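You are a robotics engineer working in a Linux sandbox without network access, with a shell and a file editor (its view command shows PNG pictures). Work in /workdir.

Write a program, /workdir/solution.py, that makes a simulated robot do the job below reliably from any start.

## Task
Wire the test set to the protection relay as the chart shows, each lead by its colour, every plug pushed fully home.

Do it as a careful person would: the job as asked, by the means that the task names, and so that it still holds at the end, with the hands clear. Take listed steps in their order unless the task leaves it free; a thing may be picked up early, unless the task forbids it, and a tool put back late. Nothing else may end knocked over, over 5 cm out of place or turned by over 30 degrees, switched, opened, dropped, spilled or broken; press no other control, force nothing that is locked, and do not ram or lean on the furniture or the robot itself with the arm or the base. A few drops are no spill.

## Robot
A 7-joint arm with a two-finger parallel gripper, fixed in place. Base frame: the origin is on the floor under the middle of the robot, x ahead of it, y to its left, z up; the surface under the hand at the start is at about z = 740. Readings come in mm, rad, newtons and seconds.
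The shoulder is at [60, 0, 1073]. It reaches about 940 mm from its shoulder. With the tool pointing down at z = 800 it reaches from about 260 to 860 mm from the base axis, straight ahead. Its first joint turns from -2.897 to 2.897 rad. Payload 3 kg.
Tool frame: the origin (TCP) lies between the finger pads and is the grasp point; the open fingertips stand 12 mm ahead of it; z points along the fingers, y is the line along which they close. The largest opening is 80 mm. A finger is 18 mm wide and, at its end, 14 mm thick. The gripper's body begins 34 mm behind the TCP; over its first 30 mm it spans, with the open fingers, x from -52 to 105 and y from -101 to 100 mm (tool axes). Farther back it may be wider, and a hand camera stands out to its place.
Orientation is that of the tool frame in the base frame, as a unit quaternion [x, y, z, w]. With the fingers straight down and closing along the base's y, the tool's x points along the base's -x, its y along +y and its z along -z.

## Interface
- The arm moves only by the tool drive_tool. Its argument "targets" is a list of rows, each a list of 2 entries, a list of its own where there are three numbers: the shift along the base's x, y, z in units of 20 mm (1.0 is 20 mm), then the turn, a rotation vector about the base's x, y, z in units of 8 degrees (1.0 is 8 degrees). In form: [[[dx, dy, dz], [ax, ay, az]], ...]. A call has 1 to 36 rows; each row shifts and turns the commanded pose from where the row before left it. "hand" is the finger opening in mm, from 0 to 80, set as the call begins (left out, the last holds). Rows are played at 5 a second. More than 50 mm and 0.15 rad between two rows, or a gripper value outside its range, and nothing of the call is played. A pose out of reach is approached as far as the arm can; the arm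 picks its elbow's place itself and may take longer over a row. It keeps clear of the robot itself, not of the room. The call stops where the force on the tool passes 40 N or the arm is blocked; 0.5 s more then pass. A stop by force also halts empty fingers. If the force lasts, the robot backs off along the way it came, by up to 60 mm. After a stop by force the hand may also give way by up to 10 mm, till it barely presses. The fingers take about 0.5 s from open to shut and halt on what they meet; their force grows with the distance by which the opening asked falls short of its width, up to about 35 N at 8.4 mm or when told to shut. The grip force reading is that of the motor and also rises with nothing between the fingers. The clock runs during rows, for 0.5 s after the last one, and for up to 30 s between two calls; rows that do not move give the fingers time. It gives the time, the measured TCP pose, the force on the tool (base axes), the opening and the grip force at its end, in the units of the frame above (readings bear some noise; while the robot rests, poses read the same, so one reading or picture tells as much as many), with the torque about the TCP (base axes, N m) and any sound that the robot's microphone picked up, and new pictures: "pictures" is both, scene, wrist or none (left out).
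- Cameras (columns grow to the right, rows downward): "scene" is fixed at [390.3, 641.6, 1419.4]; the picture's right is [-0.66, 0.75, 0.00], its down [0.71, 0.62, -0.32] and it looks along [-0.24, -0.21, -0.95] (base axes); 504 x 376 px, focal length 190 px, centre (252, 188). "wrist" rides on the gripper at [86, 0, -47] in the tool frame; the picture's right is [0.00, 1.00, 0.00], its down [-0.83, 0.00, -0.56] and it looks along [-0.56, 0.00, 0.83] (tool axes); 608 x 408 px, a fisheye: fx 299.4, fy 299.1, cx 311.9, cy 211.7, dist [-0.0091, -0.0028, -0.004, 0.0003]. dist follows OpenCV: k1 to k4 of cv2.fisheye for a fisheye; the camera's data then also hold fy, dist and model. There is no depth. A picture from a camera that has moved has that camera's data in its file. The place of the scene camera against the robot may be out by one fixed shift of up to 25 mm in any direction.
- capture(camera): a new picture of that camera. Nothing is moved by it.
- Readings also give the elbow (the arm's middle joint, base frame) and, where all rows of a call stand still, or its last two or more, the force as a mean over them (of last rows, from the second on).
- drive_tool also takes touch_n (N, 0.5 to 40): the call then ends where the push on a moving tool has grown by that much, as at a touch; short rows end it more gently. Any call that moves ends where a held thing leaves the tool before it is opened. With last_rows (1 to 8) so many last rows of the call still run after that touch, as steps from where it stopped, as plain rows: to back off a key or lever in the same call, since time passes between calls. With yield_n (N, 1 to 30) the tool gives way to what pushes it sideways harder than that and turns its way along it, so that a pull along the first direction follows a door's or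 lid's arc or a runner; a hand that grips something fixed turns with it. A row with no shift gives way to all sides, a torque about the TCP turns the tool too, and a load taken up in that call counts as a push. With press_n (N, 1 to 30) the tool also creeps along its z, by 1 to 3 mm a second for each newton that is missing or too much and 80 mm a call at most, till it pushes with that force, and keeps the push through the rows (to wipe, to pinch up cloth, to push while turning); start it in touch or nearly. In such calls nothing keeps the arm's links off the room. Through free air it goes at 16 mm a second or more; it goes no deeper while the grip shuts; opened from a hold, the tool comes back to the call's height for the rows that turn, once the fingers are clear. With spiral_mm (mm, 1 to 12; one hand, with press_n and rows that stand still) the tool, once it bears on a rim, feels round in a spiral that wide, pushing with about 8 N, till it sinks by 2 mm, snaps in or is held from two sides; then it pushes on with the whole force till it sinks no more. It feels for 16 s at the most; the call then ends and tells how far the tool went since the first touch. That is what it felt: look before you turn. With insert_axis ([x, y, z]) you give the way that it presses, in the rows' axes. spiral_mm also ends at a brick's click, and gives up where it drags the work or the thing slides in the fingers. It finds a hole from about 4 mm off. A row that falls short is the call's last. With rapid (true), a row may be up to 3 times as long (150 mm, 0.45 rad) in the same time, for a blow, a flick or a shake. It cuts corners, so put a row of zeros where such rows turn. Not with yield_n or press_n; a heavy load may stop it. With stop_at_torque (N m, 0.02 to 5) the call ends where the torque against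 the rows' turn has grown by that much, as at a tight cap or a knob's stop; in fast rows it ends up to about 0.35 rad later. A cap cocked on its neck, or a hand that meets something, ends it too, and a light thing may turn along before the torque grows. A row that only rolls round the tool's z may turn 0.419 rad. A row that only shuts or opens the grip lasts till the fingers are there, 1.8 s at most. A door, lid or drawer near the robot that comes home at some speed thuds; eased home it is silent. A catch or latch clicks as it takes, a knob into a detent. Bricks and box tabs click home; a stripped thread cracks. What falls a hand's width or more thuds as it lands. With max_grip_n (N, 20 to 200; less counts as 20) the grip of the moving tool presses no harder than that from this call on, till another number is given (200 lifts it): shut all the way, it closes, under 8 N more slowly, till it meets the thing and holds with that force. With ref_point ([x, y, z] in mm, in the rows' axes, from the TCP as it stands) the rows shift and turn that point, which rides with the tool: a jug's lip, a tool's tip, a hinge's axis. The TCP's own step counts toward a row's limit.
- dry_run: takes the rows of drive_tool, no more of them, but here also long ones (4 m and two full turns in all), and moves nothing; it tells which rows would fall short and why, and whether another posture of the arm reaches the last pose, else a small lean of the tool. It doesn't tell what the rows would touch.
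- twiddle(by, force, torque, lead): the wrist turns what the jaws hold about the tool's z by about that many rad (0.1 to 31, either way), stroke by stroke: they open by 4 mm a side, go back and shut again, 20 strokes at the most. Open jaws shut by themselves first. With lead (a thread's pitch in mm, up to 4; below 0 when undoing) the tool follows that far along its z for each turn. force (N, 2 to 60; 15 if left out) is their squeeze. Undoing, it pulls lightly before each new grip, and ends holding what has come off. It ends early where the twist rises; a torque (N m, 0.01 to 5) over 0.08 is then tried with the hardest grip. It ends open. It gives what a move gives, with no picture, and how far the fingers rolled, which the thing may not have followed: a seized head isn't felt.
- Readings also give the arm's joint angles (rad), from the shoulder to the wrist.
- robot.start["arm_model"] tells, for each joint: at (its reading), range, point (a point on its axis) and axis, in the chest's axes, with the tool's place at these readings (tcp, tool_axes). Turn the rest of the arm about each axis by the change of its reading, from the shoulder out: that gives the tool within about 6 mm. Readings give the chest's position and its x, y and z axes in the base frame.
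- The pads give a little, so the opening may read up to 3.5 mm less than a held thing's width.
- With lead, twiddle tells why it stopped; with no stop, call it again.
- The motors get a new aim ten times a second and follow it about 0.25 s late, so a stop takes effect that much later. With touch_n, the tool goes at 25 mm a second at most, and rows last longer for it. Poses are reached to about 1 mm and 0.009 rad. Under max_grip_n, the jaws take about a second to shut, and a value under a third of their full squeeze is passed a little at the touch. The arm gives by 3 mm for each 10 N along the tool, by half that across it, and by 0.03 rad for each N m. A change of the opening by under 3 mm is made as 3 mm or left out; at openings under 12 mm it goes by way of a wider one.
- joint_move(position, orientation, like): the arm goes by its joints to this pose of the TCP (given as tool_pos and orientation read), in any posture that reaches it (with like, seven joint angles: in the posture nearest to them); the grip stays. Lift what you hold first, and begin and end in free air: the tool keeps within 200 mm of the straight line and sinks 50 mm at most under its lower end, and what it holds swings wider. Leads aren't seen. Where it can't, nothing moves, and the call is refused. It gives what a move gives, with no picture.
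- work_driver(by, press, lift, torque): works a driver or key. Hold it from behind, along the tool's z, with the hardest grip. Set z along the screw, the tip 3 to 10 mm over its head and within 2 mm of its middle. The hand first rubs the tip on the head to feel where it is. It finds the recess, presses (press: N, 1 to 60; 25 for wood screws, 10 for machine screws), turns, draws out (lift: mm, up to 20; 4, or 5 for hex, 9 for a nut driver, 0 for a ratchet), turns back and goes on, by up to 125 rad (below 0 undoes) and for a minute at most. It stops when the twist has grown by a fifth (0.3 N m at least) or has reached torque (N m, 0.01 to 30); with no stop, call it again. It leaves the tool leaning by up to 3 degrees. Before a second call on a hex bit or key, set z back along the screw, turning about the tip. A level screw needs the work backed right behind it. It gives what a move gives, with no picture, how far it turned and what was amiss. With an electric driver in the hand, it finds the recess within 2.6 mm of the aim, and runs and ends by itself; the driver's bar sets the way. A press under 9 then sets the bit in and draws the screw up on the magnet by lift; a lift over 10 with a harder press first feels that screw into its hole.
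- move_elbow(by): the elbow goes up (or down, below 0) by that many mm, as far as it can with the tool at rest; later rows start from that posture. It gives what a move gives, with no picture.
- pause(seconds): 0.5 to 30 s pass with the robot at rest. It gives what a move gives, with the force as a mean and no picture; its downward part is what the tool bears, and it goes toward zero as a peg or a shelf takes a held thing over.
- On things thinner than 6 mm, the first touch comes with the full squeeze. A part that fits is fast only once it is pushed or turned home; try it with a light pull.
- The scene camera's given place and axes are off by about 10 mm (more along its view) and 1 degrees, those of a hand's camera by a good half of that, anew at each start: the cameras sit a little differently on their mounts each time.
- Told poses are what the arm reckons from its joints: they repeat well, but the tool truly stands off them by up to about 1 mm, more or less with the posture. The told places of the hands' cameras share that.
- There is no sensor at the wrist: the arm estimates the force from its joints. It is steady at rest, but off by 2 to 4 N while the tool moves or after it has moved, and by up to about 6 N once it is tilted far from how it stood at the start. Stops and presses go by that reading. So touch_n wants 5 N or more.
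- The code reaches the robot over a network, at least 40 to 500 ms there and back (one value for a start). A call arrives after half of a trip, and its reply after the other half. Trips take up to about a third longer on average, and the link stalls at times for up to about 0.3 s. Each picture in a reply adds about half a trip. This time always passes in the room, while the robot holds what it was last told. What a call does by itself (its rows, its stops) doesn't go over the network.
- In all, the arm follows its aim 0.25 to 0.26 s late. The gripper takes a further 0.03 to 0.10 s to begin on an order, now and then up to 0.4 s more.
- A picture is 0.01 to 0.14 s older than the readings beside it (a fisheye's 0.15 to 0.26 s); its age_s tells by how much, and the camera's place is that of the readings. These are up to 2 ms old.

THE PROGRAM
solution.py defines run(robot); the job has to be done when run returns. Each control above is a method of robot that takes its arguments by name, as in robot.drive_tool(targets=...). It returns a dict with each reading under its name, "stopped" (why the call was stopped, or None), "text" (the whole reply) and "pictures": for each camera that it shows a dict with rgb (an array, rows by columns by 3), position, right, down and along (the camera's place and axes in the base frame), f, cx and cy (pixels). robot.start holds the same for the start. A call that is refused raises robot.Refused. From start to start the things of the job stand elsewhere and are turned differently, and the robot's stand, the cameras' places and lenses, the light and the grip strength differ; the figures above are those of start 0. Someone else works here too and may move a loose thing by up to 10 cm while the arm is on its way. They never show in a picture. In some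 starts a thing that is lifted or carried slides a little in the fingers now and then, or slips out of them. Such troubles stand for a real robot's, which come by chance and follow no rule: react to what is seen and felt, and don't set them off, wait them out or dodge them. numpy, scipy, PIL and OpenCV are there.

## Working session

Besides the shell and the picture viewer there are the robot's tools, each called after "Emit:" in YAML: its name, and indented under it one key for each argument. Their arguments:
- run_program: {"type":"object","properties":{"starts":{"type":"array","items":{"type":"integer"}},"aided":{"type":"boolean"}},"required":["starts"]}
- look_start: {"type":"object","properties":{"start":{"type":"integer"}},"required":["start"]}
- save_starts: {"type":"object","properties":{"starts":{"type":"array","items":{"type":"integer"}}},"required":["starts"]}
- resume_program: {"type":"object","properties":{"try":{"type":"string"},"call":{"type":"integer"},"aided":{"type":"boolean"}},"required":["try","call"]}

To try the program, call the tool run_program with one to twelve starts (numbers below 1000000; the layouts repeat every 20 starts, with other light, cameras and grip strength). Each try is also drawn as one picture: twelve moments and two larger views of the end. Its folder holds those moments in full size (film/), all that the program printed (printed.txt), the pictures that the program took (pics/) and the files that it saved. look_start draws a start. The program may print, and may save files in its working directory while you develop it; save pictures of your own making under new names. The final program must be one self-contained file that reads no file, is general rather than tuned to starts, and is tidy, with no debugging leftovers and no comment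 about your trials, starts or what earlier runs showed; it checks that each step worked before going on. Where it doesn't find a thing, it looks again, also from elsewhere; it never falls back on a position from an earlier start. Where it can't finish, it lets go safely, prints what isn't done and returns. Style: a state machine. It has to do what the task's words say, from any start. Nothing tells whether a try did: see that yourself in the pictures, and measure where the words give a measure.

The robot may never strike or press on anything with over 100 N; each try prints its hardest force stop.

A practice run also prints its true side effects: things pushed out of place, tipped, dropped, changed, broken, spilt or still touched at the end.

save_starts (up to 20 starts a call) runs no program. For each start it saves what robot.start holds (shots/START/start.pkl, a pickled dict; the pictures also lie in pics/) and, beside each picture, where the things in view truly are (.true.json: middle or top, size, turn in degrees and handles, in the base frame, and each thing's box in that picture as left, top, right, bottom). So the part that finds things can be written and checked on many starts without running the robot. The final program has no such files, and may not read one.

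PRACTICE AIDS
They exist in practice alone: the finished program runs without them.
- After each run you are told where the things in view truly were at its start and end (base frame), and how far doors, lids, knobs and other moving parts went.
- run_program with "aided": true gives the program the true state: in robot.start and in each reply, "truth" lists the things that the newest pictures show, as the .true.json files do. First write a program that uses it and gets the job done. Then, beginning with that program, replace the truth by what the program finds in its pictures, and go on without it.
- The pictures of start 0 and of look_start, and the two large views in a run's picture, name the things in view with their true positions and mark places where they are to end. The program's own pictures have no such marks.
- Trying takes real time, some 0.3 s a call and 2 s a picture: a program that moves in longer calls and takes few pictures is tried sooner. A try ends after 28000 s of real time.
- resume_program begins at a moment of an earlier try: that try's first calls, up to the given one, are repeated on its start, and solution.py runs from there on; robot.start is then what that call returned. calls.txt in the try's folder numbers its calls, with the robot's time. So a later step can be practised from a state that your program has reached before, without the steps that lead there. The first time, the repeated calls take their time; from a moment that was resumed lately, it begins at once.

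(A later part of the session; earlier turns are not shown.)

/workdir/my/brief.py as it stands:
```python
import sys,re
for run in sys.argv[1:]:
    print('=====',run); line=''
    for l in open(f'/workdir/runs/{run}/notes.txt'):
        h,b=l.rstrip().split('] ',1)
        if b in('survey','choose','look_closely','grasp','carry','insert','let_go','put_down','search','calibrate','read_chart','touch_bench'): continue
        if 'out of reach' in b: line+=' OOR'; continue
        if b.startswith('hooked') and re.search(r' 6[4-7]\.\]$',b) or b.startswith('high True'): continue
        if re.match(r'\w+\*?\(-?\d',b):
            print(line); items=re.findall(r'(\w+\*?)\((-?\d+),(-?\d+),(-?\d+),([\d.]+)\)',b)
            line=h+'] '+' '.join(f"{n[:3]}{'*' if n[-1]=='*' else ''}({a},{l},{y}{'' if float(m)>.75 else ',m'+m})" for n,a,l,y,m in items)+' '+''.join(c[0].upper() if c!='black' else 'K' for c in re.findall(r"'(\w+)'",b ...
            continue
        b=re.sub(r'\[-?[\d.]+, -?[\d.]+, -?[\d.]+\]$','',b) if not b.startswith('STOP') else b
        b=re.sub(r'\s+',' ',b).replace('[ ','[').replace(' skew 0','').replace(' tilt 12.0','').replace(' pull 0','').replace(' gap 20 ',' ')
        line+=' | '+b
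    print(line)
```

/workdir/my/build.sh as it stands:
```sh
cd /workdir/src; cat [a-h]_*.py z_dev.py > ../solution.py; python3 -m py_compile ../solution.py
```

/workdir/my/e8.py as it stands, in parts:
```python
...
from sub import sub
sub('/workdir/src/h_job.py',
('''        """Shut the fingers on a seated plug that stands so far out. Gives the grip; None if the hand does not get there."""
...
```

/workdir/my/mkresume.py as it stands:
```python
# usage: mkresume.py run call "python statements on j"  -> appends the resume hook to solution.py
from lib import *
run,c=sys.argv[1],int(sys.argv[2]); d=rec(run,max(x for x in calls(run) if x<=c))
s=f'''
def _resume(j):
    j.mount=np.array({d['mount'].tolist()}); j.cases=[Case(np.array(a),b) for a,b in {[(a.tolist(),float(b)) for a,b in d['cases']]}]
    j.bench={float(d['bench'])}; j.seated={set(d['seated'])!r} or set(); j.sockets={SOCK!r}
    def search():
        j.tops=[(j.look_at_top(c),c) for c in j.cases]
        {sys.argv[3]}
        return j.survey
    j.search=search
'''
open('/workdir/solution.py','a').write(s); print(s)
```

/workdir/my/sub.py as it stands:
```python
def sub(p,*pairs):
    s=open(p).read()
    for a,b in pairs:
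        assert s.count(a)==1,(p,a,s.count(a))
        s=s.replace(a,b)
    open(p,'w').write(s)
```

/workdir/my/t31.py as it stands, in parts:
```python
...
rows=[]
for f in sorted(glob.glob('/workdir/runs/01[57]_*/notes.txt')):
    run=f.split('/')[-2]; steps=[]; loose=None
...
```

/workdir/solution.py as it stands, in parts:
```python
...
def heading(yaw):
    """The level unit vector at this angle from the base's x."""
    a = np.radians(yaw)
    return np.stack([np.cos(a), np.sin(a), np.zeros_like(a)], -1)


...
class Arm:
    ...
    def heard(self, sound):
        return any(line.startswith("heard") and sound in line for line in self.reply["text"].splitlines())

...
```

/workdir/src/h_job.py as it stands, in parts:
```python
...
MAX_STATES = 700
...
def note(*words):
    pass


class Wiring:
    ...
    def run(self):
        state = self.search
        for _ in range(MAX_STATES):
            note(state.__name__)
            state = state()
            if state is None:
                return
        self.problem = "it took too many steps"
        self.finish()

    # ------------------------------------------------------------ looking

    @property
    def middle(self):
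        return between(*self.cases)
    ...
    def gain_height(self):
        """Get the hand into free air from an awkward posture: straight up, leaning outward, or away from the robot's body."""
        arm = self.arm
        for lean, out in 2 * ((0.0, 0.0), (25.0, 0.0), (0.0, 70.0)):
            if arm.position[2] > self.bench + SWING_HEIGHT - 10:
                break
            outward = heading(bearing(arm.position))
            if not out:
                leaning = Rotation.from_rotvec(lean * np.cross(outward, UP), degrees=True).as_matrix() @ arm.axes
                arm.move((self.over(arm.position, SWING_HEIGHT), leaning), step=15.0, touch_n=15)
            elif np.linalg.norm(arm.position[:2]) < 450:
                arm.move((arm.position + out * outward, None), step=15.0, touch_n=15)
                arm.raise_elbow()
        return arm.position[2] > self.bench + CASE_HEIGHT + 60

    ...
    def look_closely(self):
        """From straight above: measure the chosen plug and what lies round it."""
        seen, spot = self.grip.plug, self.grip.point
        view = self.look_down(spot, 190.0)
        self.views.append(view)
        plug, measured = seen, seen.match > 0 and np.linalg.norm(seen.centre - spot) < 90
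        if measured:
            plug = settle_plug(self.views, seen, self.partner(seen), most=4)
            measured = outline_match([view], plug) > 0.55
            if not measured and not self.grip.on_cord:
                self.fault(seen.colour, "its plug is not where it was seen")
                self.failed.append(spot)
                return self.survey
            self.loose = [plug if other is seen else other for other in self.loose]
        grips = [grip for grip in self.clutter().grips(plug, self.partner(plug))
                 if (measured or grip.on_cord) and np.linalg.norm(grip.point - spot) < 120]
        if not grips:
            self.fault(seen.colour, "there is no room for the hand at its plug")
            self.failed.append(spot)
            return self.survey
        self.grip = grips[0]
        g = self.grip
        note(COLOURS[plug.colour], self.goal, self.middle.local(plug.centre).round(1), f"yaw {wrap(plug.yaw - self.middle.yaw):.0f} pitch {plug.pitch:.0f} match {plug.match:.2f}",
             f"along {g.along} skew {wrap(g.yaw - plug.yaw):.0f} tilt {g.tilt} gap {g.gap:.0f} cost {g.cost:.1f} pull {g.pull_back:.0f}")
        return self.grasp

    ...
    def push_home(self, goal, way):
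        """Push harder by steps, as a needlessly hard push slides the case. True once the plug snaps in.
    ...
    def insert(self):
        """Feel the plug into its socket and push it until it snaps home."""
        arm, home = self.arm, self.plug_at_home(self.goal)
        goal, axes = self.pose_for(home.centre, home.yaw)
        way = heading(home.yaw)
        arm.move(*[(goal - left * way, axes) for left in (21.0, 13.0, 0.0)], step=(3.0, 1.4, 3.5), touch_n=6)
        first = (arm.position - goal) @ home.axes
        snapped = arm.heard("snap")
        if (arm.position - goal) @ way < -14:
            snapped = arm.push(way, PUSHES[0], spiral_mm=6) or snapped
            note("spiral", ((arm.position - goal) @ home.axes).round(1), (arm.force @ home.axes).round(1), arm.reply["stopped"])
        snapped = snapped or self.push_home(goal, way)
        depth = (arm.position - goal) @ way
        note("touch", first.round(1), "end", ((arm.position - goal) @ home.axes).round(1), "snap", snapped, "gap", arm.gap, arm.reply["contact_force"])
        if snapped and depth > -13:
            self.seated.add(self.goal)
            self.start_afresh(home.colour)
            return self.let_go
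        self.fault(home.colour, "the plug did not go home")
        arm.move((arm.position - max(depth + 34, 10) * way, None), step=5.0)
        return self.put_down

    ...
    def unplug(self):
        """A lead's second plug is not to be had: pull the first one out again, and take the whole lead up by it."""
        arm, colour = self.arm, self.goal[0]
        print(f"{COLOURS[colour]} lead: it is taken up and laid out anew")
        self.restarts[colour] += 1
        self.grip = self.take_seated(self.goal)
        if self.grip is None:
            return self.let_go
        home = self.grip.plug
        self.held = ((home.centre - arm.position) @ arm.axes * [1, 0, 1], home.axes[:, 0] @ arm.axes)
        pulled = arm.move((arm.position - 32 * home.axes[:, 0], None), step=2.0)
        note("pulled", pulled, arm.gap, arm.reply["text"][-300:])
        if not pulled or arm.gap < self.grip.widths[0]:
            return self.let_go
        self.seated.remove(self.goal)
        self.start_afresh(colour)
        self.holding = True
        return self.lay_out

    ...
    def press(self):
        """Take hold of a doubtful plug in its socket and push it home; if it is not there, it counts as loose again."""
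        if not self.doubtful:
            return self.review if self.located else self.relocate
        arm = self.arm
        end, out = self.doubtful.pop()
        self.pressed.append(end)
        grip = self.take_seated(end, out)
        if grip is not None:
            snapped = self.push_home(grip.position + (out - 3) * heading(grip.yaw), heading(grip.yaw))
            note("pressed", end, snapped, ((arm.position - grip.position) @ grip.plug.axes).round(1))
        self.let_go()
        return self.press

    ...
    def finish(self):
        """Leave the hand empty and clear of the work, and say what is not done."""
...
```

```bash
cd /workdir/my && sed -i 's/01\[57\]_\*/019_*/' t31.py && python3 t31.py | head -24; cd ..; python3 my/brief.py 019_start67 | sed -n '1,60p' | cut -c1-420
```

```text
===== 019_start67
 | swing [0.22 -0.36 -0.78 2.28 -0.28 1.14 -0.41] [440. -278. 1094.] | [-1.9 2.14 -5.8 -0.24 -0.29 -0.29] 0.14522026512766742 | !! chart: red to 1, yellow to 3, blue to 5, black to 2, green to 6, white to 4 | bench seen 739.6 felt 740.6 
[22 60s] red(-112,-53,2) red(-113,-8,2) yel(-83,316,-6) yel(-88,271,-6) blu(-113,-172,-4) blu(-109,-127,-4) bla(-85,132,39) bla(-96,163,29) gre(-147,-275,16) gre(-159,-232,16) whi(-62,33,10) whi(-63,76,8) 
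     | ['red', 'white', 'black', 'yellow', 'blue', 'green'] [0. 0. 2. 2.4 0. 2.2] [[3, 5]] | red (0, 1) [-111.4 -53.1 -39.4] yaw 1 pitch 0 match 0.90 along -10.0 cost 0.1 | short 0.7 gap 20.0  | shut 11.6 | gap 11.6  | force 23.0 | touch [-10.4 -0.4 -0.3] end [0.8 -0.4 -0.3] snap True gap 11.6 
[38 115s] red(-90,16,13) yel(-88,270,-6) yel(-83,315,-6) blu(-109,-128,-4) blu(-112,-172,-4) bla(-84,131,39) bla(-95,163,29) gre(-146,-275,16) gre(-159,-232,16) whi(-62,33,9) whi(-63,76,8) 
     | red (0, 0) [-90.5 15.9 -39.4] yaw 13 pitch -1 match 0.89 along -13.0 cost 2.5 | short 2.8 gap 19.9  | shut 11.6 | gap 11.6  | touch [-11.4 -0.3 -0.6] end [0.1 -0.1 0. ] snap False gap 11.6  | !! red lead: the plug did not go home | to [-100. -10. -39.] 0 | left [1. 0. 25.] 11.5 
[61 222s] red(-85,-3,-3) yel(-87,270,-6) yel(-82,315,-6) blu(-110,-127,-4) blu(-113,-172,-4) bla(-84,131,39) bla(-96,162,29) gre(-147,-275,16) gre(-159,-232,16) whi(-63,76,7) whi(-63,38,12) 
     | red (0, 0) [-84.9 -2.5 -38.6] yaw -4 pitch -3 match 0.90 along -10.0 cost 0.2 | short 0.5 gap 20.3  | shut 11.8 | gap 11.8  | force 23.0 | touch [-11.2 -0.4 -0.5] end [0.3 0.1 -0.4] snap True gap 11.8  | swing [-0.7 0.26 1.05 2.3 -0.61 0.56 0.81] [586. 196. 951.]
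[79 301s] yel(-88,270,-6) yel(-83,315,-6) blu(-112,-172,-4) blu(-109,-128,-4) bla(-85,131,39) bla(-96,163,29) gre(-147,-275,16) gre(-159,-232,16) whi(-63,76,7) whi(-63,39,12) 
     | ['white', 'black', 'yellow', 'blue', 'green'] [0. 2. 2.4 0. 2.2] [[3, 0], [3, 5], [5, 0]] | white (5, 0) [-62.7 38.3 -38.5] yaw 12 pitch 0 match 0.86 along -10.0 cost 0.2 | short 0.8 gap 19.7  | shut 11.6 | gap 11.6  | force 23.0 | touch [-11.2 -0.3 0. ] end [1. -0.4 -0.3] snap True gap 11.6 
[95 354s] yel(-88,270,-6) yel(-83,316,-6) blu(-110,-128,-4) blu(-113,-172,-4) bla(-84,132,39) bla(-96,163,29) gre(-160,-232,16) gre(-147,-275,16) whi(-43,82,-1) 
     | white (5, 1) [-42.6 81.7 -37.9] yaw -1 pitch 1 match 0.85 along -13.0 skew -25 tilt 20.0 gap 30 cost 7.6 | short 1.6 gap 29.8  | shut 11.6 | gap 11.6  | force 17.0 | touch [-6.4 0.3 -0.4] end [-1.7 0.1 -0.3] snap True gap 11.5  | swing [1.36 -0.52 -1.8 2.36 -0.82 0.46 0.15] [578. -198. 950.]
[112 435s] yel(-87,271,-6) yel(-83,316,-6) blu(-113,-172,-4) blu(-110,-128,-4) bla(-91,167,55) bla(-55,124,72,m0.74) gre(-160,-232,16) gre(-147,-275,16) 
     | ['black', 'yellow', 'blue', 'green'] [0. 2. 2.8 0. ] [[3, 0], [3, 5]] | black (3, 0) [-55. 123.7 -34.8] yaw 72 pitch -8 match 0.74 along -261.5 skew -106 tilt 6.0 cost 18.6 | short 1.2 gap 19.7  | shut 3.2 | to [-270. -110. -43.] -32 | left [0. -0. 14.] 3.2 
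[125 487s] yel(-83,315,-6) yel(-88,270,-6) blu(-112,-127,-3) blu(-113,-172,-4) bla(-162,90,54) bla(-85,57,62) gre(-159,-232,16) gre(-147,-275,16) 
     | ['black', 'yellow', 'blue', 'green'] [0. 2. 3.9 0. ] [[2, 3], [3, 0], [3, 5]] | black (3, 1) [-85.5 57. -34.1] yaw 62 pitch -12 match 0.80 along -176.5 skew -0 tilt 16.0 gap 13 cost 14.3 | short 0.9 gap 12.7  | shut 2.9 | to [-240. -100. -43.] 50 | left [-0. 0. 14.] 2.9 
[138 538s] yel(-88,270,-6) yel(-83,315,-6) blu(-111,-127,-3) blu(-113,-172,-4) bla(-162,89,57) bla(-118,17,-106) gre(-147,-275,16) gre(-159,-232,16) 
     | ['black', 'yellow', 'blue', 'green'] [0. 2. 5. 0.] [[2, 3], [3, 0]] | swing [-0.42 0.28 0.86 2.15 -0.11 1.05 0.51] [521. 220. 942.] | black (3, 1) [-116.1 24.4 -18.2] yaw 75 pitch 16 match 0.82 along 21.0 cost 13.2 | short 0.5 gap 19.9  | shut 11.3 | to [-110. 40. -39.] 0 | left [0. 1. 25.] 11.3  | swing [0.73 -0.14 -0.75 2.62 -0.22 0.43 0.16] [531. 3. 951.]
[153 586s] yel(-83,316,-6) yel(-87,271,-6) blu(-112,-172,-4) blu(-111,-127,-2) bla(-162,89,52) bla(-123,41,28) gre(-147,-275,16) gre(-159,-232,16) 
     | ['black', 'yellow', 'blue', 'green'] [0. 2. 4.5 0. ] [[3, 0]] | black (3, 0) [-161.6 88.8 -39.6] yaw 52 pitch -0 match 0.88 along -10.0 cost 0.8 | short 1.3 gap 20.2  | shut 11.6 | gap 11.6  | force 17.0 | touch [-4. -0.3 0. ] end [1.2 -0.5 -0.2] snap True gap 11.6 
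[168 640s] yel(-88,270,-6) yel(-83,315,-6) blu(-112,-172,-4) blu(-111,-127,-2) bla(-61,26,2) gre(-159,-232,16) gre(-147,-275,16) 
     | swing [0.22 0.11 -0.81 2.3 -0.08 0.99 -0.55] [441. -279. 943.] | black (3, 1) [-61. 26.3 -39.5] yaw 2 pitch -0 match 0.84 along -13.0 skew 16 gap 24 cost 8.7 | short 4.0 gap 23.4  | shut 11.6 | gap 11.5  | spiral [18.1 -0.3 3.8] [-2.1 -0. 0.6] stopped in row 9: it sank and bears again, or is held from two sides; the commanded pose is now the measured one | touch [-16.1 -0.3 0.2] end [18.1 -0.3 3.8] snap False 
[187 729s] yel(-88,270,-6) yel(-83,315,-6) blu(-110,-126,-3) blu(-112,-172,-4) bla(-87,-224,-152) gre(-159,-232,16) gre(-146,-275,16) 
     | black (3, 1) [-86.9 -224.2 -38.4] yaw -152 pitch 0 match 0.87 along -4.0 skew -180 cost 9.3 | short 0.7 gap 19.7  | shut 11.8 | to [-230. -210. -39.] 125 | left [-0. -0. 25.] 11.8 
[206 809s] yel(-83,315,-6) yel(-87,270,-6) blu(-112,-173,-4) blu(-109,-126,-3) gre(-147,-275,16) gre(-159,-232,16) bla(-373,-158,172,m0.00) 
     | black (3, 1) [-373.3 -157.7 -43. ] yaw 172 pitch 0 match 0.00 along -146.5 skew -141 tilt 16.0 gap 13 cost 15.4 | short 0.3 gap 12.7  | shut 3.2 | to [-120. -20. -43.] 54 | left [-0. -1. 15.] 3.2 
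[219 859s] yel(-83,315,-6) yel(-87,270,-6) blu(-109,-127,2) blu(-110,-168,-11) bla(-145,-114,-87) gre(-159,-232,16) gre(-146,-276,16) 
     | black (3, 1) [-145. -113.6 -32.2] yaw -87 pitch -4 match 0.86 along -4.0 cost 7.6 | short 0.4 gap 20.4  | shut 16.4 | !! black lead: the fingers shut to 16 mm, not on the lead alone
[230 900s] yel(-82,315,-6) yel(-87,270,-6) blu(-108,-134,-4) blu(-110,-168,-11) bla(-145,-117,-86) gre(-159,-232,16) gre(-147,-275,16) 
     | black (3, 1) [-144.5 -116.8 -32.9] yaw -85 pitch -4 match 0.85 along -10.0 gap 26 cost 10.7 | short 0.7 gap 26.5  | shut 16.4 | !! black lead: the fingers shut to 16 mm, not on the lead alone
[241 940s] yel(-83,315,-6) yel(-87,270,-6) blu(-108,-135,-3) blu(-110,-168,-11) bla(-143,-118,-85) gre(-159,-232,16) gre(-147,-276,16) 
     | black (3, 1) [-143.6 -117.4 -32.4] yaw -84 pitch -4 match 0.84 along -1.0 gap 26 cost 12.6 | short 0.9 gap 26.3  | shut 16.2 | !! black lead: the fingers shut to 16 mm, not on the lead alone | swing [0.21 0.11 -0.8 2.3 -0.08 0.99 -0.55] [441. -280. 943.]
[253 982s] yel(-88,270,-6) yel(-82,315,-6) blu(-108,-138,-6) blu(-110,-168,-11) bla(-143,-119,-83) gre(-146,-276,16) gre(-159,-232,16) 
     | black (3, 1) [-142.5 -119.1 -32.3] yaw -83 pitch -5 match 0.84 along -1.0 gap 26 cost 17.1 | short 0.4 gap 25.8  | shut 16.2 | !! black lead: the fingers shut to 16 mm, not on the lead alone | swing [0.18 0.11 -0.78 2.3 -0.09 0.98 -0.55] [442. -280. 942.]Traceback (most recent call last):
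  File "/workdir/my/t31.py", line 8, in <module>
    h,b=l.rstrip().split('] ',1)
    ^^^
ValueError: not enough values to unpack (expected 2, got 1)
Traceback (most recent call last):
  File "/workdir/my/brief.py", line 5, in <module>
    h,b=l.rstrip().split('] ',1)
    ^^^
ValueError: not enough values to unpack (expected 2, got 1)
```

```bash
cd /workdir && python3 - <<'E'
import sys; sys.path.insert(0,'my')
from sub import sub
sub('src/h_job.py',
('''        state = self.search
        for _ in range(MAX_STATES):
            note(state.__name__)
            state = state()
            if state is None:
                return
        self.problem = "it took too many steps"
        self.finish()
''','''        state = self.search
        for _ in range(MAX_STATES):
            note(state.__name__)
            try:
                state = state()
            except self.arm.robot.Refused as refusal:
                self.problem = f"the robot refused a call: {refusal}"
                break
            if state is None:
                return
        self.problem = self.problem or "it took too many steps"
        self.finish()
'''),
('        g = self.grip\n','        g = self.grip  # dev\n'),
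('        first = (arm.position - goal) @ home.axes\n','        first = (arm.position - goal) @ home.axes  # dev\n'),
('''            snapped = self.push_home(grip.position + (out - 3) * heading(grip.yaw), heading(grip.yaw))
            note("pressed", end, snapped, ((arm.position - grip.position) @ grip.plug.axes).round(1))
''','''            self.push_home(grip.position + (out - 3) * heading(grip.yaw), heading(grip.yaw))
            note("pressed", end, self.arm.heard("snap"), ((self.arm.position - grip.position) @ grip.plug.axes).round(1))
'''),
('''        arm = self.arm
        end, out = self.doubtful.pop()
''','''        end, out = self.doubtful.pop()
'''),
('note("pulled", pulled, arm.gap, arm.reply["text"][-300:])','note("pulled", pulled, arm.gap)'))
for f in ('my/t31.py','my/brief.py'):
    s=open(f).read()
    s=s.replace("        h,b=l.rstrip().split('] ',1)","        if not re.match(r'\\[\\d+ \\d+s\\] ',l): continue\n        h,b=l.rstrip().split('] ',1)")
    open(f,'w').write(s)
open('my/final.py','w').write('''# builds the final solution.py: the sources without the dev notes
import ast,glob,re
src=''.join(open(f).read() for f in sorted(glob.glob('/workdir/src/[a-h]_*.py')))
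lines=src.split('\\n'); drop=set()
for n in ast.walk(ast.parse(src)):
    if isinstance(n,ast.Expr) and isinstance(n.value,ast.Call) and getattr(n.value.func,'id','')=='note': drop|=set(range(n.lineno,n.end_lineno+1))
    if isinstance(n,ast.FunctionDef) and n.name=='note': drop|=set(range(n.lineno,n.end_lineno+3))
out='\\n'.join(l for i,l in enumerate(lines,1) if i not in drop and not l.endswith('# dev'))
ast.parse(out); open('/workdir/solution.py','w').write(out)
''')
E
cd my; python3 t31.py | head -14; cd ..; cat src/f_plan.py src/c_cases.py src/e_chart.py src/b_view.py
```

```text
69 [47 13  6  1  0  1  0  0  0  1] [43 17  4  2  2  1]
9 019_start67 black 3 (-162, 89, 52) 121 (-123, 41, 28) (-61, 26, 2) 8.7 2
5 019_start79 green 2 (-154, -244, 38) -235 (-150, -182, 54) (-155, -164, 33) 0.5 5
3 019_start71 blue 1 (-110, -203, 4) -197 (-108, -33, -12) (-108, -33, -12) 7.7 2
2 019_start72 red 5 (-186, -94, -58) -45 (-199, -27, -94) (-199, -31, -96) 5.6 2
2 019_start69 green 0 (-193, -190, -89) -235 (-85, -265, -80) (-86, -262, -78) 10.2 5
2 019_start69 black 0 (-101, 113, -34) 121 (-80, 151, -37) (-77, 151, -42) 2.8 2
2 019_start66 green 1 (-166, -203, -70) 83 (-186, -230, -78) (-168, -158, -120) 7.6 5
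2 019_start65 yellow 0 (-70, 279, -8) 197 (-77, 234, -8) (-50, 235, 40) 10.8 3
2 019_start65 white 0 (-98, 63, -5) 45 (-114, 22, -9) (-81, -10, -12) 9.0 0
1 019_start75 yellow 1 (-79, 177, 40) 197 (-100, 249, 75) (-96, 250, 89) 11.2 4
1 019_start75 white 0 (-121, 42, 1) 45 (-122, 86, 1) (-93, 114, 14) 9.0 0
1 019_start75 blue 3 (-144, 13, -74) 159 (-116, 1, -73) (-111, 8, -70) 14.1 2
1 019_start71 yellow 0 (-96, 283, 13) 197 (-87, 239, 13) (-61, 239, 28) 13.4 4


# ---------------------------------------------------------------- the order of the leads

def ramp(value, zero, one):
    return np.clip((value - zero) / (one - zero), 0.0, 1.0)


def blocked_by(home, points):
    """How much (0 to 1) a seated plug keeps the hand's wide body from coming down to these points."""
    ahead, left, _ = np.moveaxis((points - home.centre) @ home.axes, -1, 0)
    return ramp(ahead, -65.0, -30.0) * ramp(np.abs(left), 120.0, 95.0)


class Drape:
    """How a wired lead lies: straight out of both plugs, then in a V with its tip toward the robot."""
    STIFF, LEG = 25.0, 192.0

    def __init__(self, homes, middle):
        self.homes, self.middle = homes, middle
        right, left = sorted((middle.local(home.at(PLUG_TAIL - self.STIFF))[:2] for home in homes), key=lambda p: p[1])
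        depth = np.sqrt(max(self.LEG ** 2 - np.sum((left - right) ** 2) / 4, 0.0))
        tip = (left + right) / 2 - [depth, 0.0]
        self.line = np.concatenate([np.linspace(right, tip, 24), np.linspace(tip, left, 24)])

    def hindrance(self, points):
        """How much it is in the way of taking plugs at these points: round them, over them or beside the hand."""
        places = self.middle.local(points)[:, :2]
        enclosed = places[:, 0] > np.interp(places[:, 1], self.line[:, 1], self.line[:, 0], np.inf, np.inf)
        return (enclosed + ramp(cdist(places, self.line).min(1), 36.0, 16.0)
                + np.max([blocked_by(home, points) for home in self.homes], 0))


def next_lead(loose, drapes, wired, covered):
    """The first lead of the order that leaves none of the loose ones under many wired ones.

    covered[a, b]: lead b lies on lead a.
    """
    leads = sorted({plug.colour for plug in loose})
    points = np.array([plug.at(-8.0) for plug in loose])
    owners = np.equal.outer([plug.colour for plug in loose], leads)
    hinders = np.array([drape.hindrance(points) for drape in drapes]) @ owners
    ranks = np.array(list(permutations(range(len(leads)))))
    before = ranks[:, :, None] < ranks[:, None, :]
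    burdens = (before * hinders[leads]).sum(1) + hinders[wired].sum(0)
    costs = (burdens ** 2).sum(1) + 5.0 * (before * covered[np.ix_(leads, leads)]).sum((1, 2))
    note([COLOURS[leads[i]] for i in ranks[costs.argmin()].argsort()], burdens[costs.argmin()].round(1), np.argwhere(covered).tolist())
    return leads[ranks[costs.argmin()].argmin()]


def second_trouble(first, home, second):
    """What seating a lead's first plug at home does to its second, which follows part of the way."""
    point = second.at(-8.0) + 0.3 * ((home.centre - first.centre) @ home.axes[:, 0]) * home.axes[:, 0]
    ahead, left, _ = (point - home.centre) @ home.axes
    swept_over = left * ((second.centre - first.centre) @ home.axes[:, 1]) < 0
    swung_round = ramp(abs(left), 150.0, 280.0) * ramp(ahead, -100.0, -50.0)
    return (2.5 * ramp(abs(left), 50.0, 20.0) + 2.0 * swept_over + 0.013 * abs(left)
            + 3.0 * (blocked_by(home, point) + swung_round))

# ---------------------------------------------------------------- finding the instruments

def find_ring(view, case, index, radius):
    """The pixel in the middle of a socket's round edge, or None where that is not seen near its place."""
    angles = np.linspace(0, 2 * np.pi, 48, endpoint=False)
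    basis = np.stack([np.cos(angles), np.sin(angles), np.ones(48)], 1)
    plane = case.axes[:, 1:].T
    spokes = basis[:, :2] @ plane
    centre = case.socket(index)
    for span in (0.45 * radius, 2.0, 1.4):
        radii = radius + np.linspace(-span, span, 41)
        points = centre + spokes[:, None] * radii[:, None]
        if not view.within(view.project(points[:, -1])).all():
            return None
        colours = view.sample(view.rgb, points)
        step = np.linalg.norm(colours[:, 6:] - colours[:, :-6], axis=-1)
        weight = np.maximum(step - 0.6 * step.max(1, keepdims=True), 0) + 1e-9
        edge = weight @ radii[3:-3] / weight.sum(1)
        trust = np.ones(48)
        for _ in range(8):
            fit = np.linalg.lstsq(basis * trust[:, None], edge * trust, rcond=None)[0]
            trust = 1 / np.hypot(1, (edge - basis @ fit) / (0.2 * span))
        centre = centre + fit[:2] @ plane
    round_enough = np.mean(np.abs(edge - basis @ fit) < 0.5) > 0.75 and abs(fit[2] - radius) < 0.9
    return view.project(centre) if round_enough and np.median(step.max(1)) > 10 else None


def find_rings(view, case, white_last, reach=330.0):
    """{socket index: pixel}. The white ring hardly stands out from the panel, so its hole is taken."""
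    found = {}
    for index in range(6):
        to_camera = case.local(view.position) - case.local(case.socket(index))
        distance = np.linalg.norm(to_camera)
        if distance < reach and -to_camera[0] > 0.3 * distance:
            pixel = find_ring(view, case, index, HOLE_RADIUS if white_last and index == 5 else RING_RADIUS)
            if pixel is not None:
                found[index] = pixel
    return found


def case_through(points, indices):
    """The case whose sockets of these indices lie nearest to the points."""
    offsets = (2.5 - np.asarray(indices, float)) * SOCKET_PITCH
    left, centre = np.polyfit(offsets, np.asarray(points), 1)
    return Case(centre, wrap(bearing(left) - 90.0))


def confirm_case(view, case, white_last, needed):
    rings = find_rings(view, case, white_last, reach=700.0)
    if len(rings) < needed:
        return None
    return case_through(view.on_level(np.array(list(rings.values())), case.centre[2]), list(rings))


def find_test_set(view):
    """The test set, known by its red, yellow, blue and green rings in a row."""
    z = BENCH_Z + SOCKET_HEIGHT
    spots = {colour: view.on_level(blob_centres(mask, 8, 2500), z) for colour, mask in view.hues.items()}
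    if min(len(found) for found in spots.values()) == 0:
        return None
    for red, green in product(spots["red"], spots["green"]):
        if abs(np.linalg.norm(red - green) - 4 * SOCKET_PITCH) > 14:
            continue
        guess = case_through([red, green], [0, 4])
        if all(np.linalg.norm(spots[colour] - guess.socket(COLOURS.index(colour)), axis=1).min() < 9
               for colour in ("yellow", "blue")):
            case = confirm_case(view, guess, True, 3)
            if case:
                return case
    return None


def find_relay(view, test_set):
    """The relay, known by its six dark rings in a row."""
    grey = view.rgb.mean(-1)
    dark = grey < 0.62 * cv2.morphologyEx(grey, cv2.MORPH_CLOSE, np.ones((35, 35)))
    spots = view.on_level(blob_centres(dark, 40, 2500), test_set.centre[2])
    spots = spots[(np.linalg.norm(spots - test_set.centre, axis=1) < 700) & (test_set.distance(spots) > 15)]
    for first, last in permutations(spots, 2):
        if abs(np.linalg.norm(first - last) - 5 * SOCKET_PITCH) > 14:
            continue
        guess = case_through([first, last], [0, 5])
        if all(np.linalg.norm(spots - guess.socket(i), axis=1).min() < 7 for i in range(1, 5)):
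            case = confirm_case(view, guess, False, 4)
            if case:
                return case
    return None


def calibrate(views, cases, mount, bench=None):
    """Fit the camera's mount and both cases to the sockets in all views, and to the bench's height if that is known.

    Gives (mount, cases, error in px).
    """
    def unpack(x):
        return [Case(np.array([x[7 + 3 * i], x[8 + 3 * i], x[6]]), x[9 + 3 * i]) for i in range(2)]

    def misfit(x, sightings):
        fitted = unpack(x)
        errors = [x[:3] / 40, x[3:6] / 4, np.full(4, 0.0 if bench is None else 3 * (x[6] - SOCKET_HEIGHT - bench))]
        for view in views:
            view.remount(x[:6])
        for view, which, rings in sightings:
            errors.append((view.project(fitted[which].socket(np.array(list(rings)))) - list(rings.values())).ravel())
        return np.concatenate(errors)

    x = np.concatenate([mount, [cases[0].centre[2]]] + [[*case.centre[:2], case.yaw] for case in cases])
    for _ in range(4):
        misfit(x, [])
        sightings = [(view, which, find_rings(view, case, which == 0))
                     for view in views for which, case in enumerate(unpack(x))]
        sightings = [s for s in sightings if s[2]]
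        x = least_squares(misfit, x, args=(sightings,), loss="soft_l1", f_scale=0.4).x
    errors = misfit(x, sightings)[10:]
    enough = all(sum(which == i and len(rings) >= 3 for _, which, rings in sightings) >= 2 for i in range(2))
    return x[:6], unpack(x), float(np.sqrt(np.mean(errors ** 2))) if enough else np.inf



def has_moved(views, case, free, white_last):
    """Whether the free sockets are not seen where they were."""
    offsets = [np.linalg.norm(pixel - view.project(case.socket(i))) * np.linalg.norm(case.socket(i) - view.position) / view.focal[0]
               for view in views for i, pixel in find_rings(view, case, white_last, reach=420.0).items() if i in free]
    return not offsets or np.median(offsets) > 2.2


def top_picture(view, case, margin, step):
    """The front half of a case's top, with this margin round it, as if seen from straight above."""
    half = CASE_HALF_WIDTH - 2 + margin
    ahead, left = np.meshgrid(np.arange(3 - margin, 84 + margin, step), np.arange(-half, half, step), indexing="ij")
    return view.sample(cv2.GaussianBlur(view.rgb, (0, 0), 0.7 * step), case.at(ahead, left, CASE_HEIGHT - SOCKET_HEIGHT))


def find_again(view, case, first_view, first_case):
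    """The case near this place whose top looks as it did in the first view; None if there is none."""
    for step, margin, turns in ((3.0, 129.0, np.linspace(-36, 36, 25)), (1.0, 8.0, np.linspace(-3, 3, 13)),
                                (0.5, 2.0, np.linspace(-0.5, 0.5, 11))):
        pattern, found = top_picture(first_view, first_case, 0.0, step), []
        for turn in turns:
            turned = Case(case.centre, case.yaw + turn)
            scores = cv2.matchTemplate(top_picture(view, turned, margin, step), pattern, cv2.TM_CCOEFF_NORMED)
            ahead, left = step * np.array(np.unravel_index(scores.argmax(), scores.shape)) - margin
            found.append((scores.max(), Case(turned.at(ahead, left, 0.0), turned.yaw)))
        score, case = max(found, key=lambda fit: fit[0])
    note("top", round(float(score), 2))
    return case if score > 0.45 else None

# ---------------------------------------------------------------- reading the chart

def glyph(patch):
    """The dark figure nearest the middle of a light patch, centred and brought to one height; None if there is none."""
    paper = cv2.morphologyEx(patch, cv2.MORPH_CLOSE, np.ones((21, 21)))
    ink = 1 - patch / np.maximum(paper, 1)
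    count, labels, stats, centres = cv2.connectedComponentsWithStats((ink > max(0.25, 0.5 * ink.max())).astype(np.uint8))
    tall = [i for i in range(1, count) if 0.3 < stats[i, 3] / len(patch) < 0.9]
    if not tall:
        return None
    left, top, width, height, _ = stats[min(tall, key=lambda i: np.linalg.norm(centres[i] - np.array(patch.shape[::-1]) / 2))]
    scale = 24 / height
    warp = np.array([[scale, 0, 14 - scale * (left + width / 2)], [0, scale, 14 - scale * (top + height / 2)]])
    figure = cv2.GaussianBlur(cv2.warpAffine(ink, warp, (28, 28)), (0, 0), 1.0).ravel()
    figure -= figure.mean()
    return figure / np.linalg.norm(figure)


def relay_numerals(view, relay):
    """The figures printed over the relay's six sockets."""
    up, left = np.meshgrid(np.linspace(36, 13, 64), np.linspace(12, -12, 64), indexing="ij")
    return [glyph(view.sample(view.rgb, relay.at(0.0, left + (2.5 - i) * SOCKET_PITCH, up)).mean(-1))
            for i in range(6)]


def chart_numerals(view, yaw):
    """The figures in the chart's relay column, row by row, or None where the chart is not found."""
    across, up = np.meshgrid(np.linspace(1, -1, 1000), np.linspace(0.7, -0.7, 700))
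    points = view.position + np.stack([np.ones_like(up), across, up], -1) @ frame(yaw, -20.0).T
    grey = view.sample(view.rgb, points).mean(-1)
    bars = [coloured_bars(view.sample(view.hues[c].astype(np.float32), points) > 0.5) for c in view.hues]
    rows = [COLOURS.index(c) for c in view.hues]
    sheet = np.array([(x, 40 * (row + y)) for row in rows for x, y in ((0, -0.4), (200, -0.4), (200, 0.4), (0, 0.4))])
    for found in product(*bars):
        corners = np.concatenate(found)
        mapping, _ = cv2.findHomography(sheet, corners)
        if mapping is None or np.abs(cv2.perspectiveTransform(sheet[None], mapping)[0] - corners).max() > 7:
            continue
        patches = []
        for row in range(6):
            x, y = np.meshgrid(np.linspace(215, 285, 130), 40 * (row + np.linspace(-0.6, 0.6, 64)))
            uv = cv2.perspectiveTransform(np.stack([x, y], -1), mapping).astype(np.float32)
            patches.append(cv2.remap(grey, uv[..., 0], uv[..., 1], cv2.INTER_LINEAR))
        return [glyph(patch) for patch in patches]
    return None


def coloured_bars(mask):
    """The corners (clockwise from the top left) of the long level bars in a mask."""
    mask = cv2.morphologyEx(mask.astype(np.uint8), cv2.MORPH_CLOSE, np.ones((3, 41)))
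    bars = []
    for contour in cv2.findContours(mask, cv2.RETR_EXTERNAL, cv2.CHAIN_APPROX_NONE)[0]:
        points = contour[:, 0].astype(float)
        if np.ptp(points[:, 0]) > 90 and np.ptp(points[:, 0]) > 2.5 * np.ptp(points[:, 1]):
            bars.append(points[np.argmax(points @ np.array([[-1, 1, 1, -1], [-1, -1, 1, 1]]), 0)])
    return sorted(bars, key=lambda bar: bar[0, 0] - bar[1, 0])[:4]


def match_numerals(chart, relay):
    """For each row of the chart the relay socket that bears the same figure; None if any is in doubt."""
    if chart is None or any(figure is None for figure in chart + relay):
        return None
    likeness = np.array(chart) @ np.array(relay).T
    sockets = likeness.argmax(1)
    return sockets.tolist() if len(set(sockets)) == 6 and likeness.max(1).min() > 0.6 else None


# ---------------------------------------------------------------- the hand camera

class View:
    """One picture of the fisheye hand camera. mount is the camera's shift and turn from its told place."""

    def __init__(self, picture, mount):
        self.rgb = np.asarray(picture["rgb"], np.float32)
        self.focal = np.array([picture["f"], picture["fy"]])
        self.middle = np.array([picture["cx"], picture["cy"]])
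        self.distortion = picture["dist"]
        self.told_position = np.asarray(picture["position"], float)
        self.told_axes = Rotation.from_matrix(np.array([picture[k] for k in ("right", "down", "along")]).T).as_matrix()
        self.remount(mount)

    def remount(self, mount):
        self.position = self.told_position + self.told_axes @ mount[:3]
        self.axes = self.told_axes @ Rotation.from_rotvec(mount[3:], degrees=True).as_matrix()

    def stretch(self, angle):
        k, a = self.distortion, angle * angle
        return 1 + a * (k[0] + a * (k[1] + a * (k[2] + a * k[3])))

    def project(self, points):
        q = (points - self.position) @ self.axes
        radius = np.hypot(q[..., 0], q[..., 1]) + 1e-9
        angle = np.arctan2(radius, q[..., 2])
        return q[..., :2] * (angle * self.stretch(np.minimum(angle, 1.4)) / radius)[..., None] * self.focal + self.middle

    def rays(self, pixels):
        m = (np.asarray(pixels, float) - self.middle) / self.focal
        bent = np.linalg.norm(m, axis=-1, keepdims=True) + 1e-9
        angle = bent
        for _ in range(4):
            angle = bent / self.stretch(angle)
        return np.concatenate([m * np.sin(angle) / bent, np.cos(angle)], -1) @ self.axes.T

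    def on_level(self, pixels, z):
        """Where the pixels' rays come down to the height z."""
        rays = self.rays(pixels)
        return self.position + rays * (z - self.position[2]) / np.minimum(rays[..., 2:], -1e-3)

    def within(self, pixels):
        """Which pixels lie in the lit part of the picture."""
        size = np.array(self.rgb.shape[1::-1])
        return (np.all((pixels > 1) & (pixels < size - 2), -1)
                & (np.linalg.norm(pixels - self.middle, axis=-1) < 1.0 * self.focal[0]))

    def sample(self, image, points):
        """The values of a picture-sized array at points in space (a 2-d array of them)."""
        uv = self.project(points).astype(np.float32)
        return cv2.remap(image, uv[..., 0], uv[..., 1], cv2.INTER_LINEAR)

    @cached_property
    def hues(self):
        """Masks of the four saturated lead colours, which hold under any of the room's lights."""
        hue, saturation, value = np.moveaxis(cv2.cvtColor(self.rgb, cv2.COLOR_RGB2HSV), -1, 0)
        lit = value > 30
        return {"red": lit & (saturation > 0.55) & ((hue < 17) | (hue > 335)),
                "yellow": lit & (saturation > 0.62) & (hue > 33) & (hue < 68),
                "green": lit & (saturation > 0.38) & (hue > 95) & (hue < 170),
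                "blue": lit & (saturation > 0.40) & (hue > 195) & (hue < 250)}


def blob_centres(mask, smallest, largest):
    _, _, stats, centres = cv2.connectedComponentsWithStats(mask.astype(np.uint8))
    area = stats[1:, cv2.CC_STAT_AREA]
    return centres[1:][(area >= smallest) & (area <= largest)]
```

```bash
cd /workdir && sh my/build.sh && cd my && python3 mkresume.py 019_start79 314 "_END[0]=1500" && cd .. && python3 -c "import solution" && rm -f notes.txt
```

```text
def _resume(j):
    j.mount=np.array([-4.317859075138209, 4.513871202016628, -3.792451991796378, 0.03672441495669212, -0.04472576920408228, 0.05904670522394131]); j.cases=[Case(np.array(a),b) for a,b in [([617.1241256038084, 50.21403498329564, 786.3535544112035], -0.9632947556406104), ([610.2754531155008, -229.1680294699486, 786.3535544112035], 0.004001160716964565)]]
    j.bench=741.3910235738344; j.seated={(0, 1), (2, 1), (0, 0), (3, 1), (1, 1), (2, 0), (5, 1), (3, 0), (5, 0), (1, 0), (4, 1)} or set(); j.sockets={(0, 0): 0, (1, 0): 1, (2, 0): 2, (3, 0): 3, (4, 0): 4, (5, 0): 5, (0, 1): 0, (1, 1): 2, (2, 1): 4, (3, 1): 1, (4, 1): 5, (5, 1): 3}
    def search():
        j.tops=[(j.look_at_top(c),c) for c in j.cases]
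        _END[0]=1500
        return j.survey
    j.search=search
```

Emit:
resume_program:
  try: "019_start79"
  call: 311

```text
start 79: the program ran to its end; ended at 1237 s after 26 calls; force stops 1, the hardest at 40 N; side effects: none; picture: runs/020_start79/film.png
truly, at the start (base frame, mm): red test lead middle [361.0, -135.0, 743.0]; red plug middle [504.0, -126.0, 746.0], turned -96.0 degrees; red plug middle [500.0, -171.0, 746.0], turned -96.0 degrees; yellow test lead middle [407.0, 227.0, 743.0]; yellow plug middle [550.0, 211.0, 746.0], turned -105.0 degrees; yellow plug middle [538.0, 168.0, 746.0], turned -105.0 degrees; blue test lead middle [338.0, -238.0, 743.0]; blue plug middle [480.0, -218.0, 746.0], turned -91.0 degrees; blue plug middle [479.0, -263.0, 746.0], turned -91.0 degrees; black test lead middle [360.0, 55.0, 743.0]; black plug middle [494.0, 105.0, 746.0], turned -79.0 degrees; black plug middle [503.0, 61.0, 746.0], turned -79.0 degrees; green test lead middle [454.0, -310.0, 743.0]; green plug middle [559.0, -218.0, 746.0], turned -85.0 degrees; green plug middle [563.0, -263.0, 746.0], turned -85.0 degrees; white test lead middle [410.0, -70.0, 743.0]
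truly, at the end (base frame, mm): red test lead middle [515.0, 4.0, 769.0]; red plug middle [598.0, -135.0, 785.0], turned -90.0 degrees; red plug middle [606.0, 145.0, 785.0], turned -91.0 degrees; yellow test lead middle [510.0, -50.0, 772.0]; yellow plug middle [598.0, -211.0, 785.0], turned -90.0 degrees; yellow plug middle [605.0, 107.0, 785.0], turned -91.0 degrees; blue test lead middle [504.0, -107.0, 776.0]; blue plug middle [605.0, 69.0, 785.0], turned -91.0 degrees; blue plug middle [598.0, -287.0, 785.0], turned -90.0 degrees; black test lead middle [483.0, -63.0, 765.0]; black plug middle [598.0, -173.0, 785.0], turned -90.0 degrees; black plug middle [604.0, 31.0, 785.0], turned -91.0 degrees; green test lead middle [502.0, -177.0, 778.0]; green plug middle [603.0, -7.0, 785.0], turned -92.0 degrees; green plug middle [598.0, -325.0, 785.0], turned -90.0 degrees; white test lead middle [471.0, -151.0, 765.0]
All six leads are wired as the chart shows, every plug home.
wall 2667
```

```bash
cd /workdir && cut -c1-200 runs/020_start79/notes.txt; sh my/build.sh
```

```text
[0 1141s] search
[1 1141s] HARD stops so far: 1, the hardest at 40 N search {'pictures': 'wrist'} None [0.8, -1.5, -0.5]
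[2 1147s] survey
[5 1154s] choose
[5 1154s] green(-156,-164,33,0.87)
[5 1154s] look_closely
[6 1158s] green (4, 0) [-156.  -163.6  -36.4] yaw 33 pitch -1 match 0.84 along -10.0 skew 0 tilt 12.0 gap 20 cost 0.5 pull 0
[6 1158s] grasp
[8 1166s] short 0.7 gap 20.0 [-0.7, -0.7, 1.0]
[9 1168s] shut 15.9
[9 1168s] carry
[11 1198s] high True [-68.  83.  50.] [-0.3, -0.9, -0.1]
[12 1201s] gap 15.9 [-0.2, -0.8, 0.6]
[12 1201s] insert
[15 1209s] force 23.0
[15 1209s] touch [-9.2 -0.2 -0.4] end [ 2.2 -0.3 -1.3] snap True gap 15.9 [-24.6, -0.4, 4.9]
[15 1209s] let_go
[19 1220s] survey
[19 1220s] relocate
[20 1222s] top 0.98
[20 1222s] 0 [-0.5  0.5  0. ] -0.1
[21 1225s] top 0.99
[21 1225s] 1 [-0.   0.5  0. ] 0.0
[21 1225s] survey
[21 1225s] inspect
[23 1230s] (0, 0) -1.2 0.9
[23 1230s] (1, 0) -1.2 0.89
[23 1230s] (2, 0) -1.5 0.89
[23 1230s] (3, 0) -1.5 0.86
[23 1230s] (4, 0) -4.9 0.71
[23 1230s] (5, 0) -2.1 0.87
[25 1235s] (0, 1) -0.6 0.92
[25 1235s] (1, 1) -1.4 0.86
[25 1235s] (2, 1) -1.2 0.92
[25 1235s] (3, 1) -0.6 0.84
[25 1235s] (4, 1) -1.1 0.92
[25 1235s] (5, 1) -0.5 0.89
[25 1235s] press
[25 1235s] review
[25 1235s] finish
[26 1237s] !! All six leads are wired as the chart shows, every plug home.
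```

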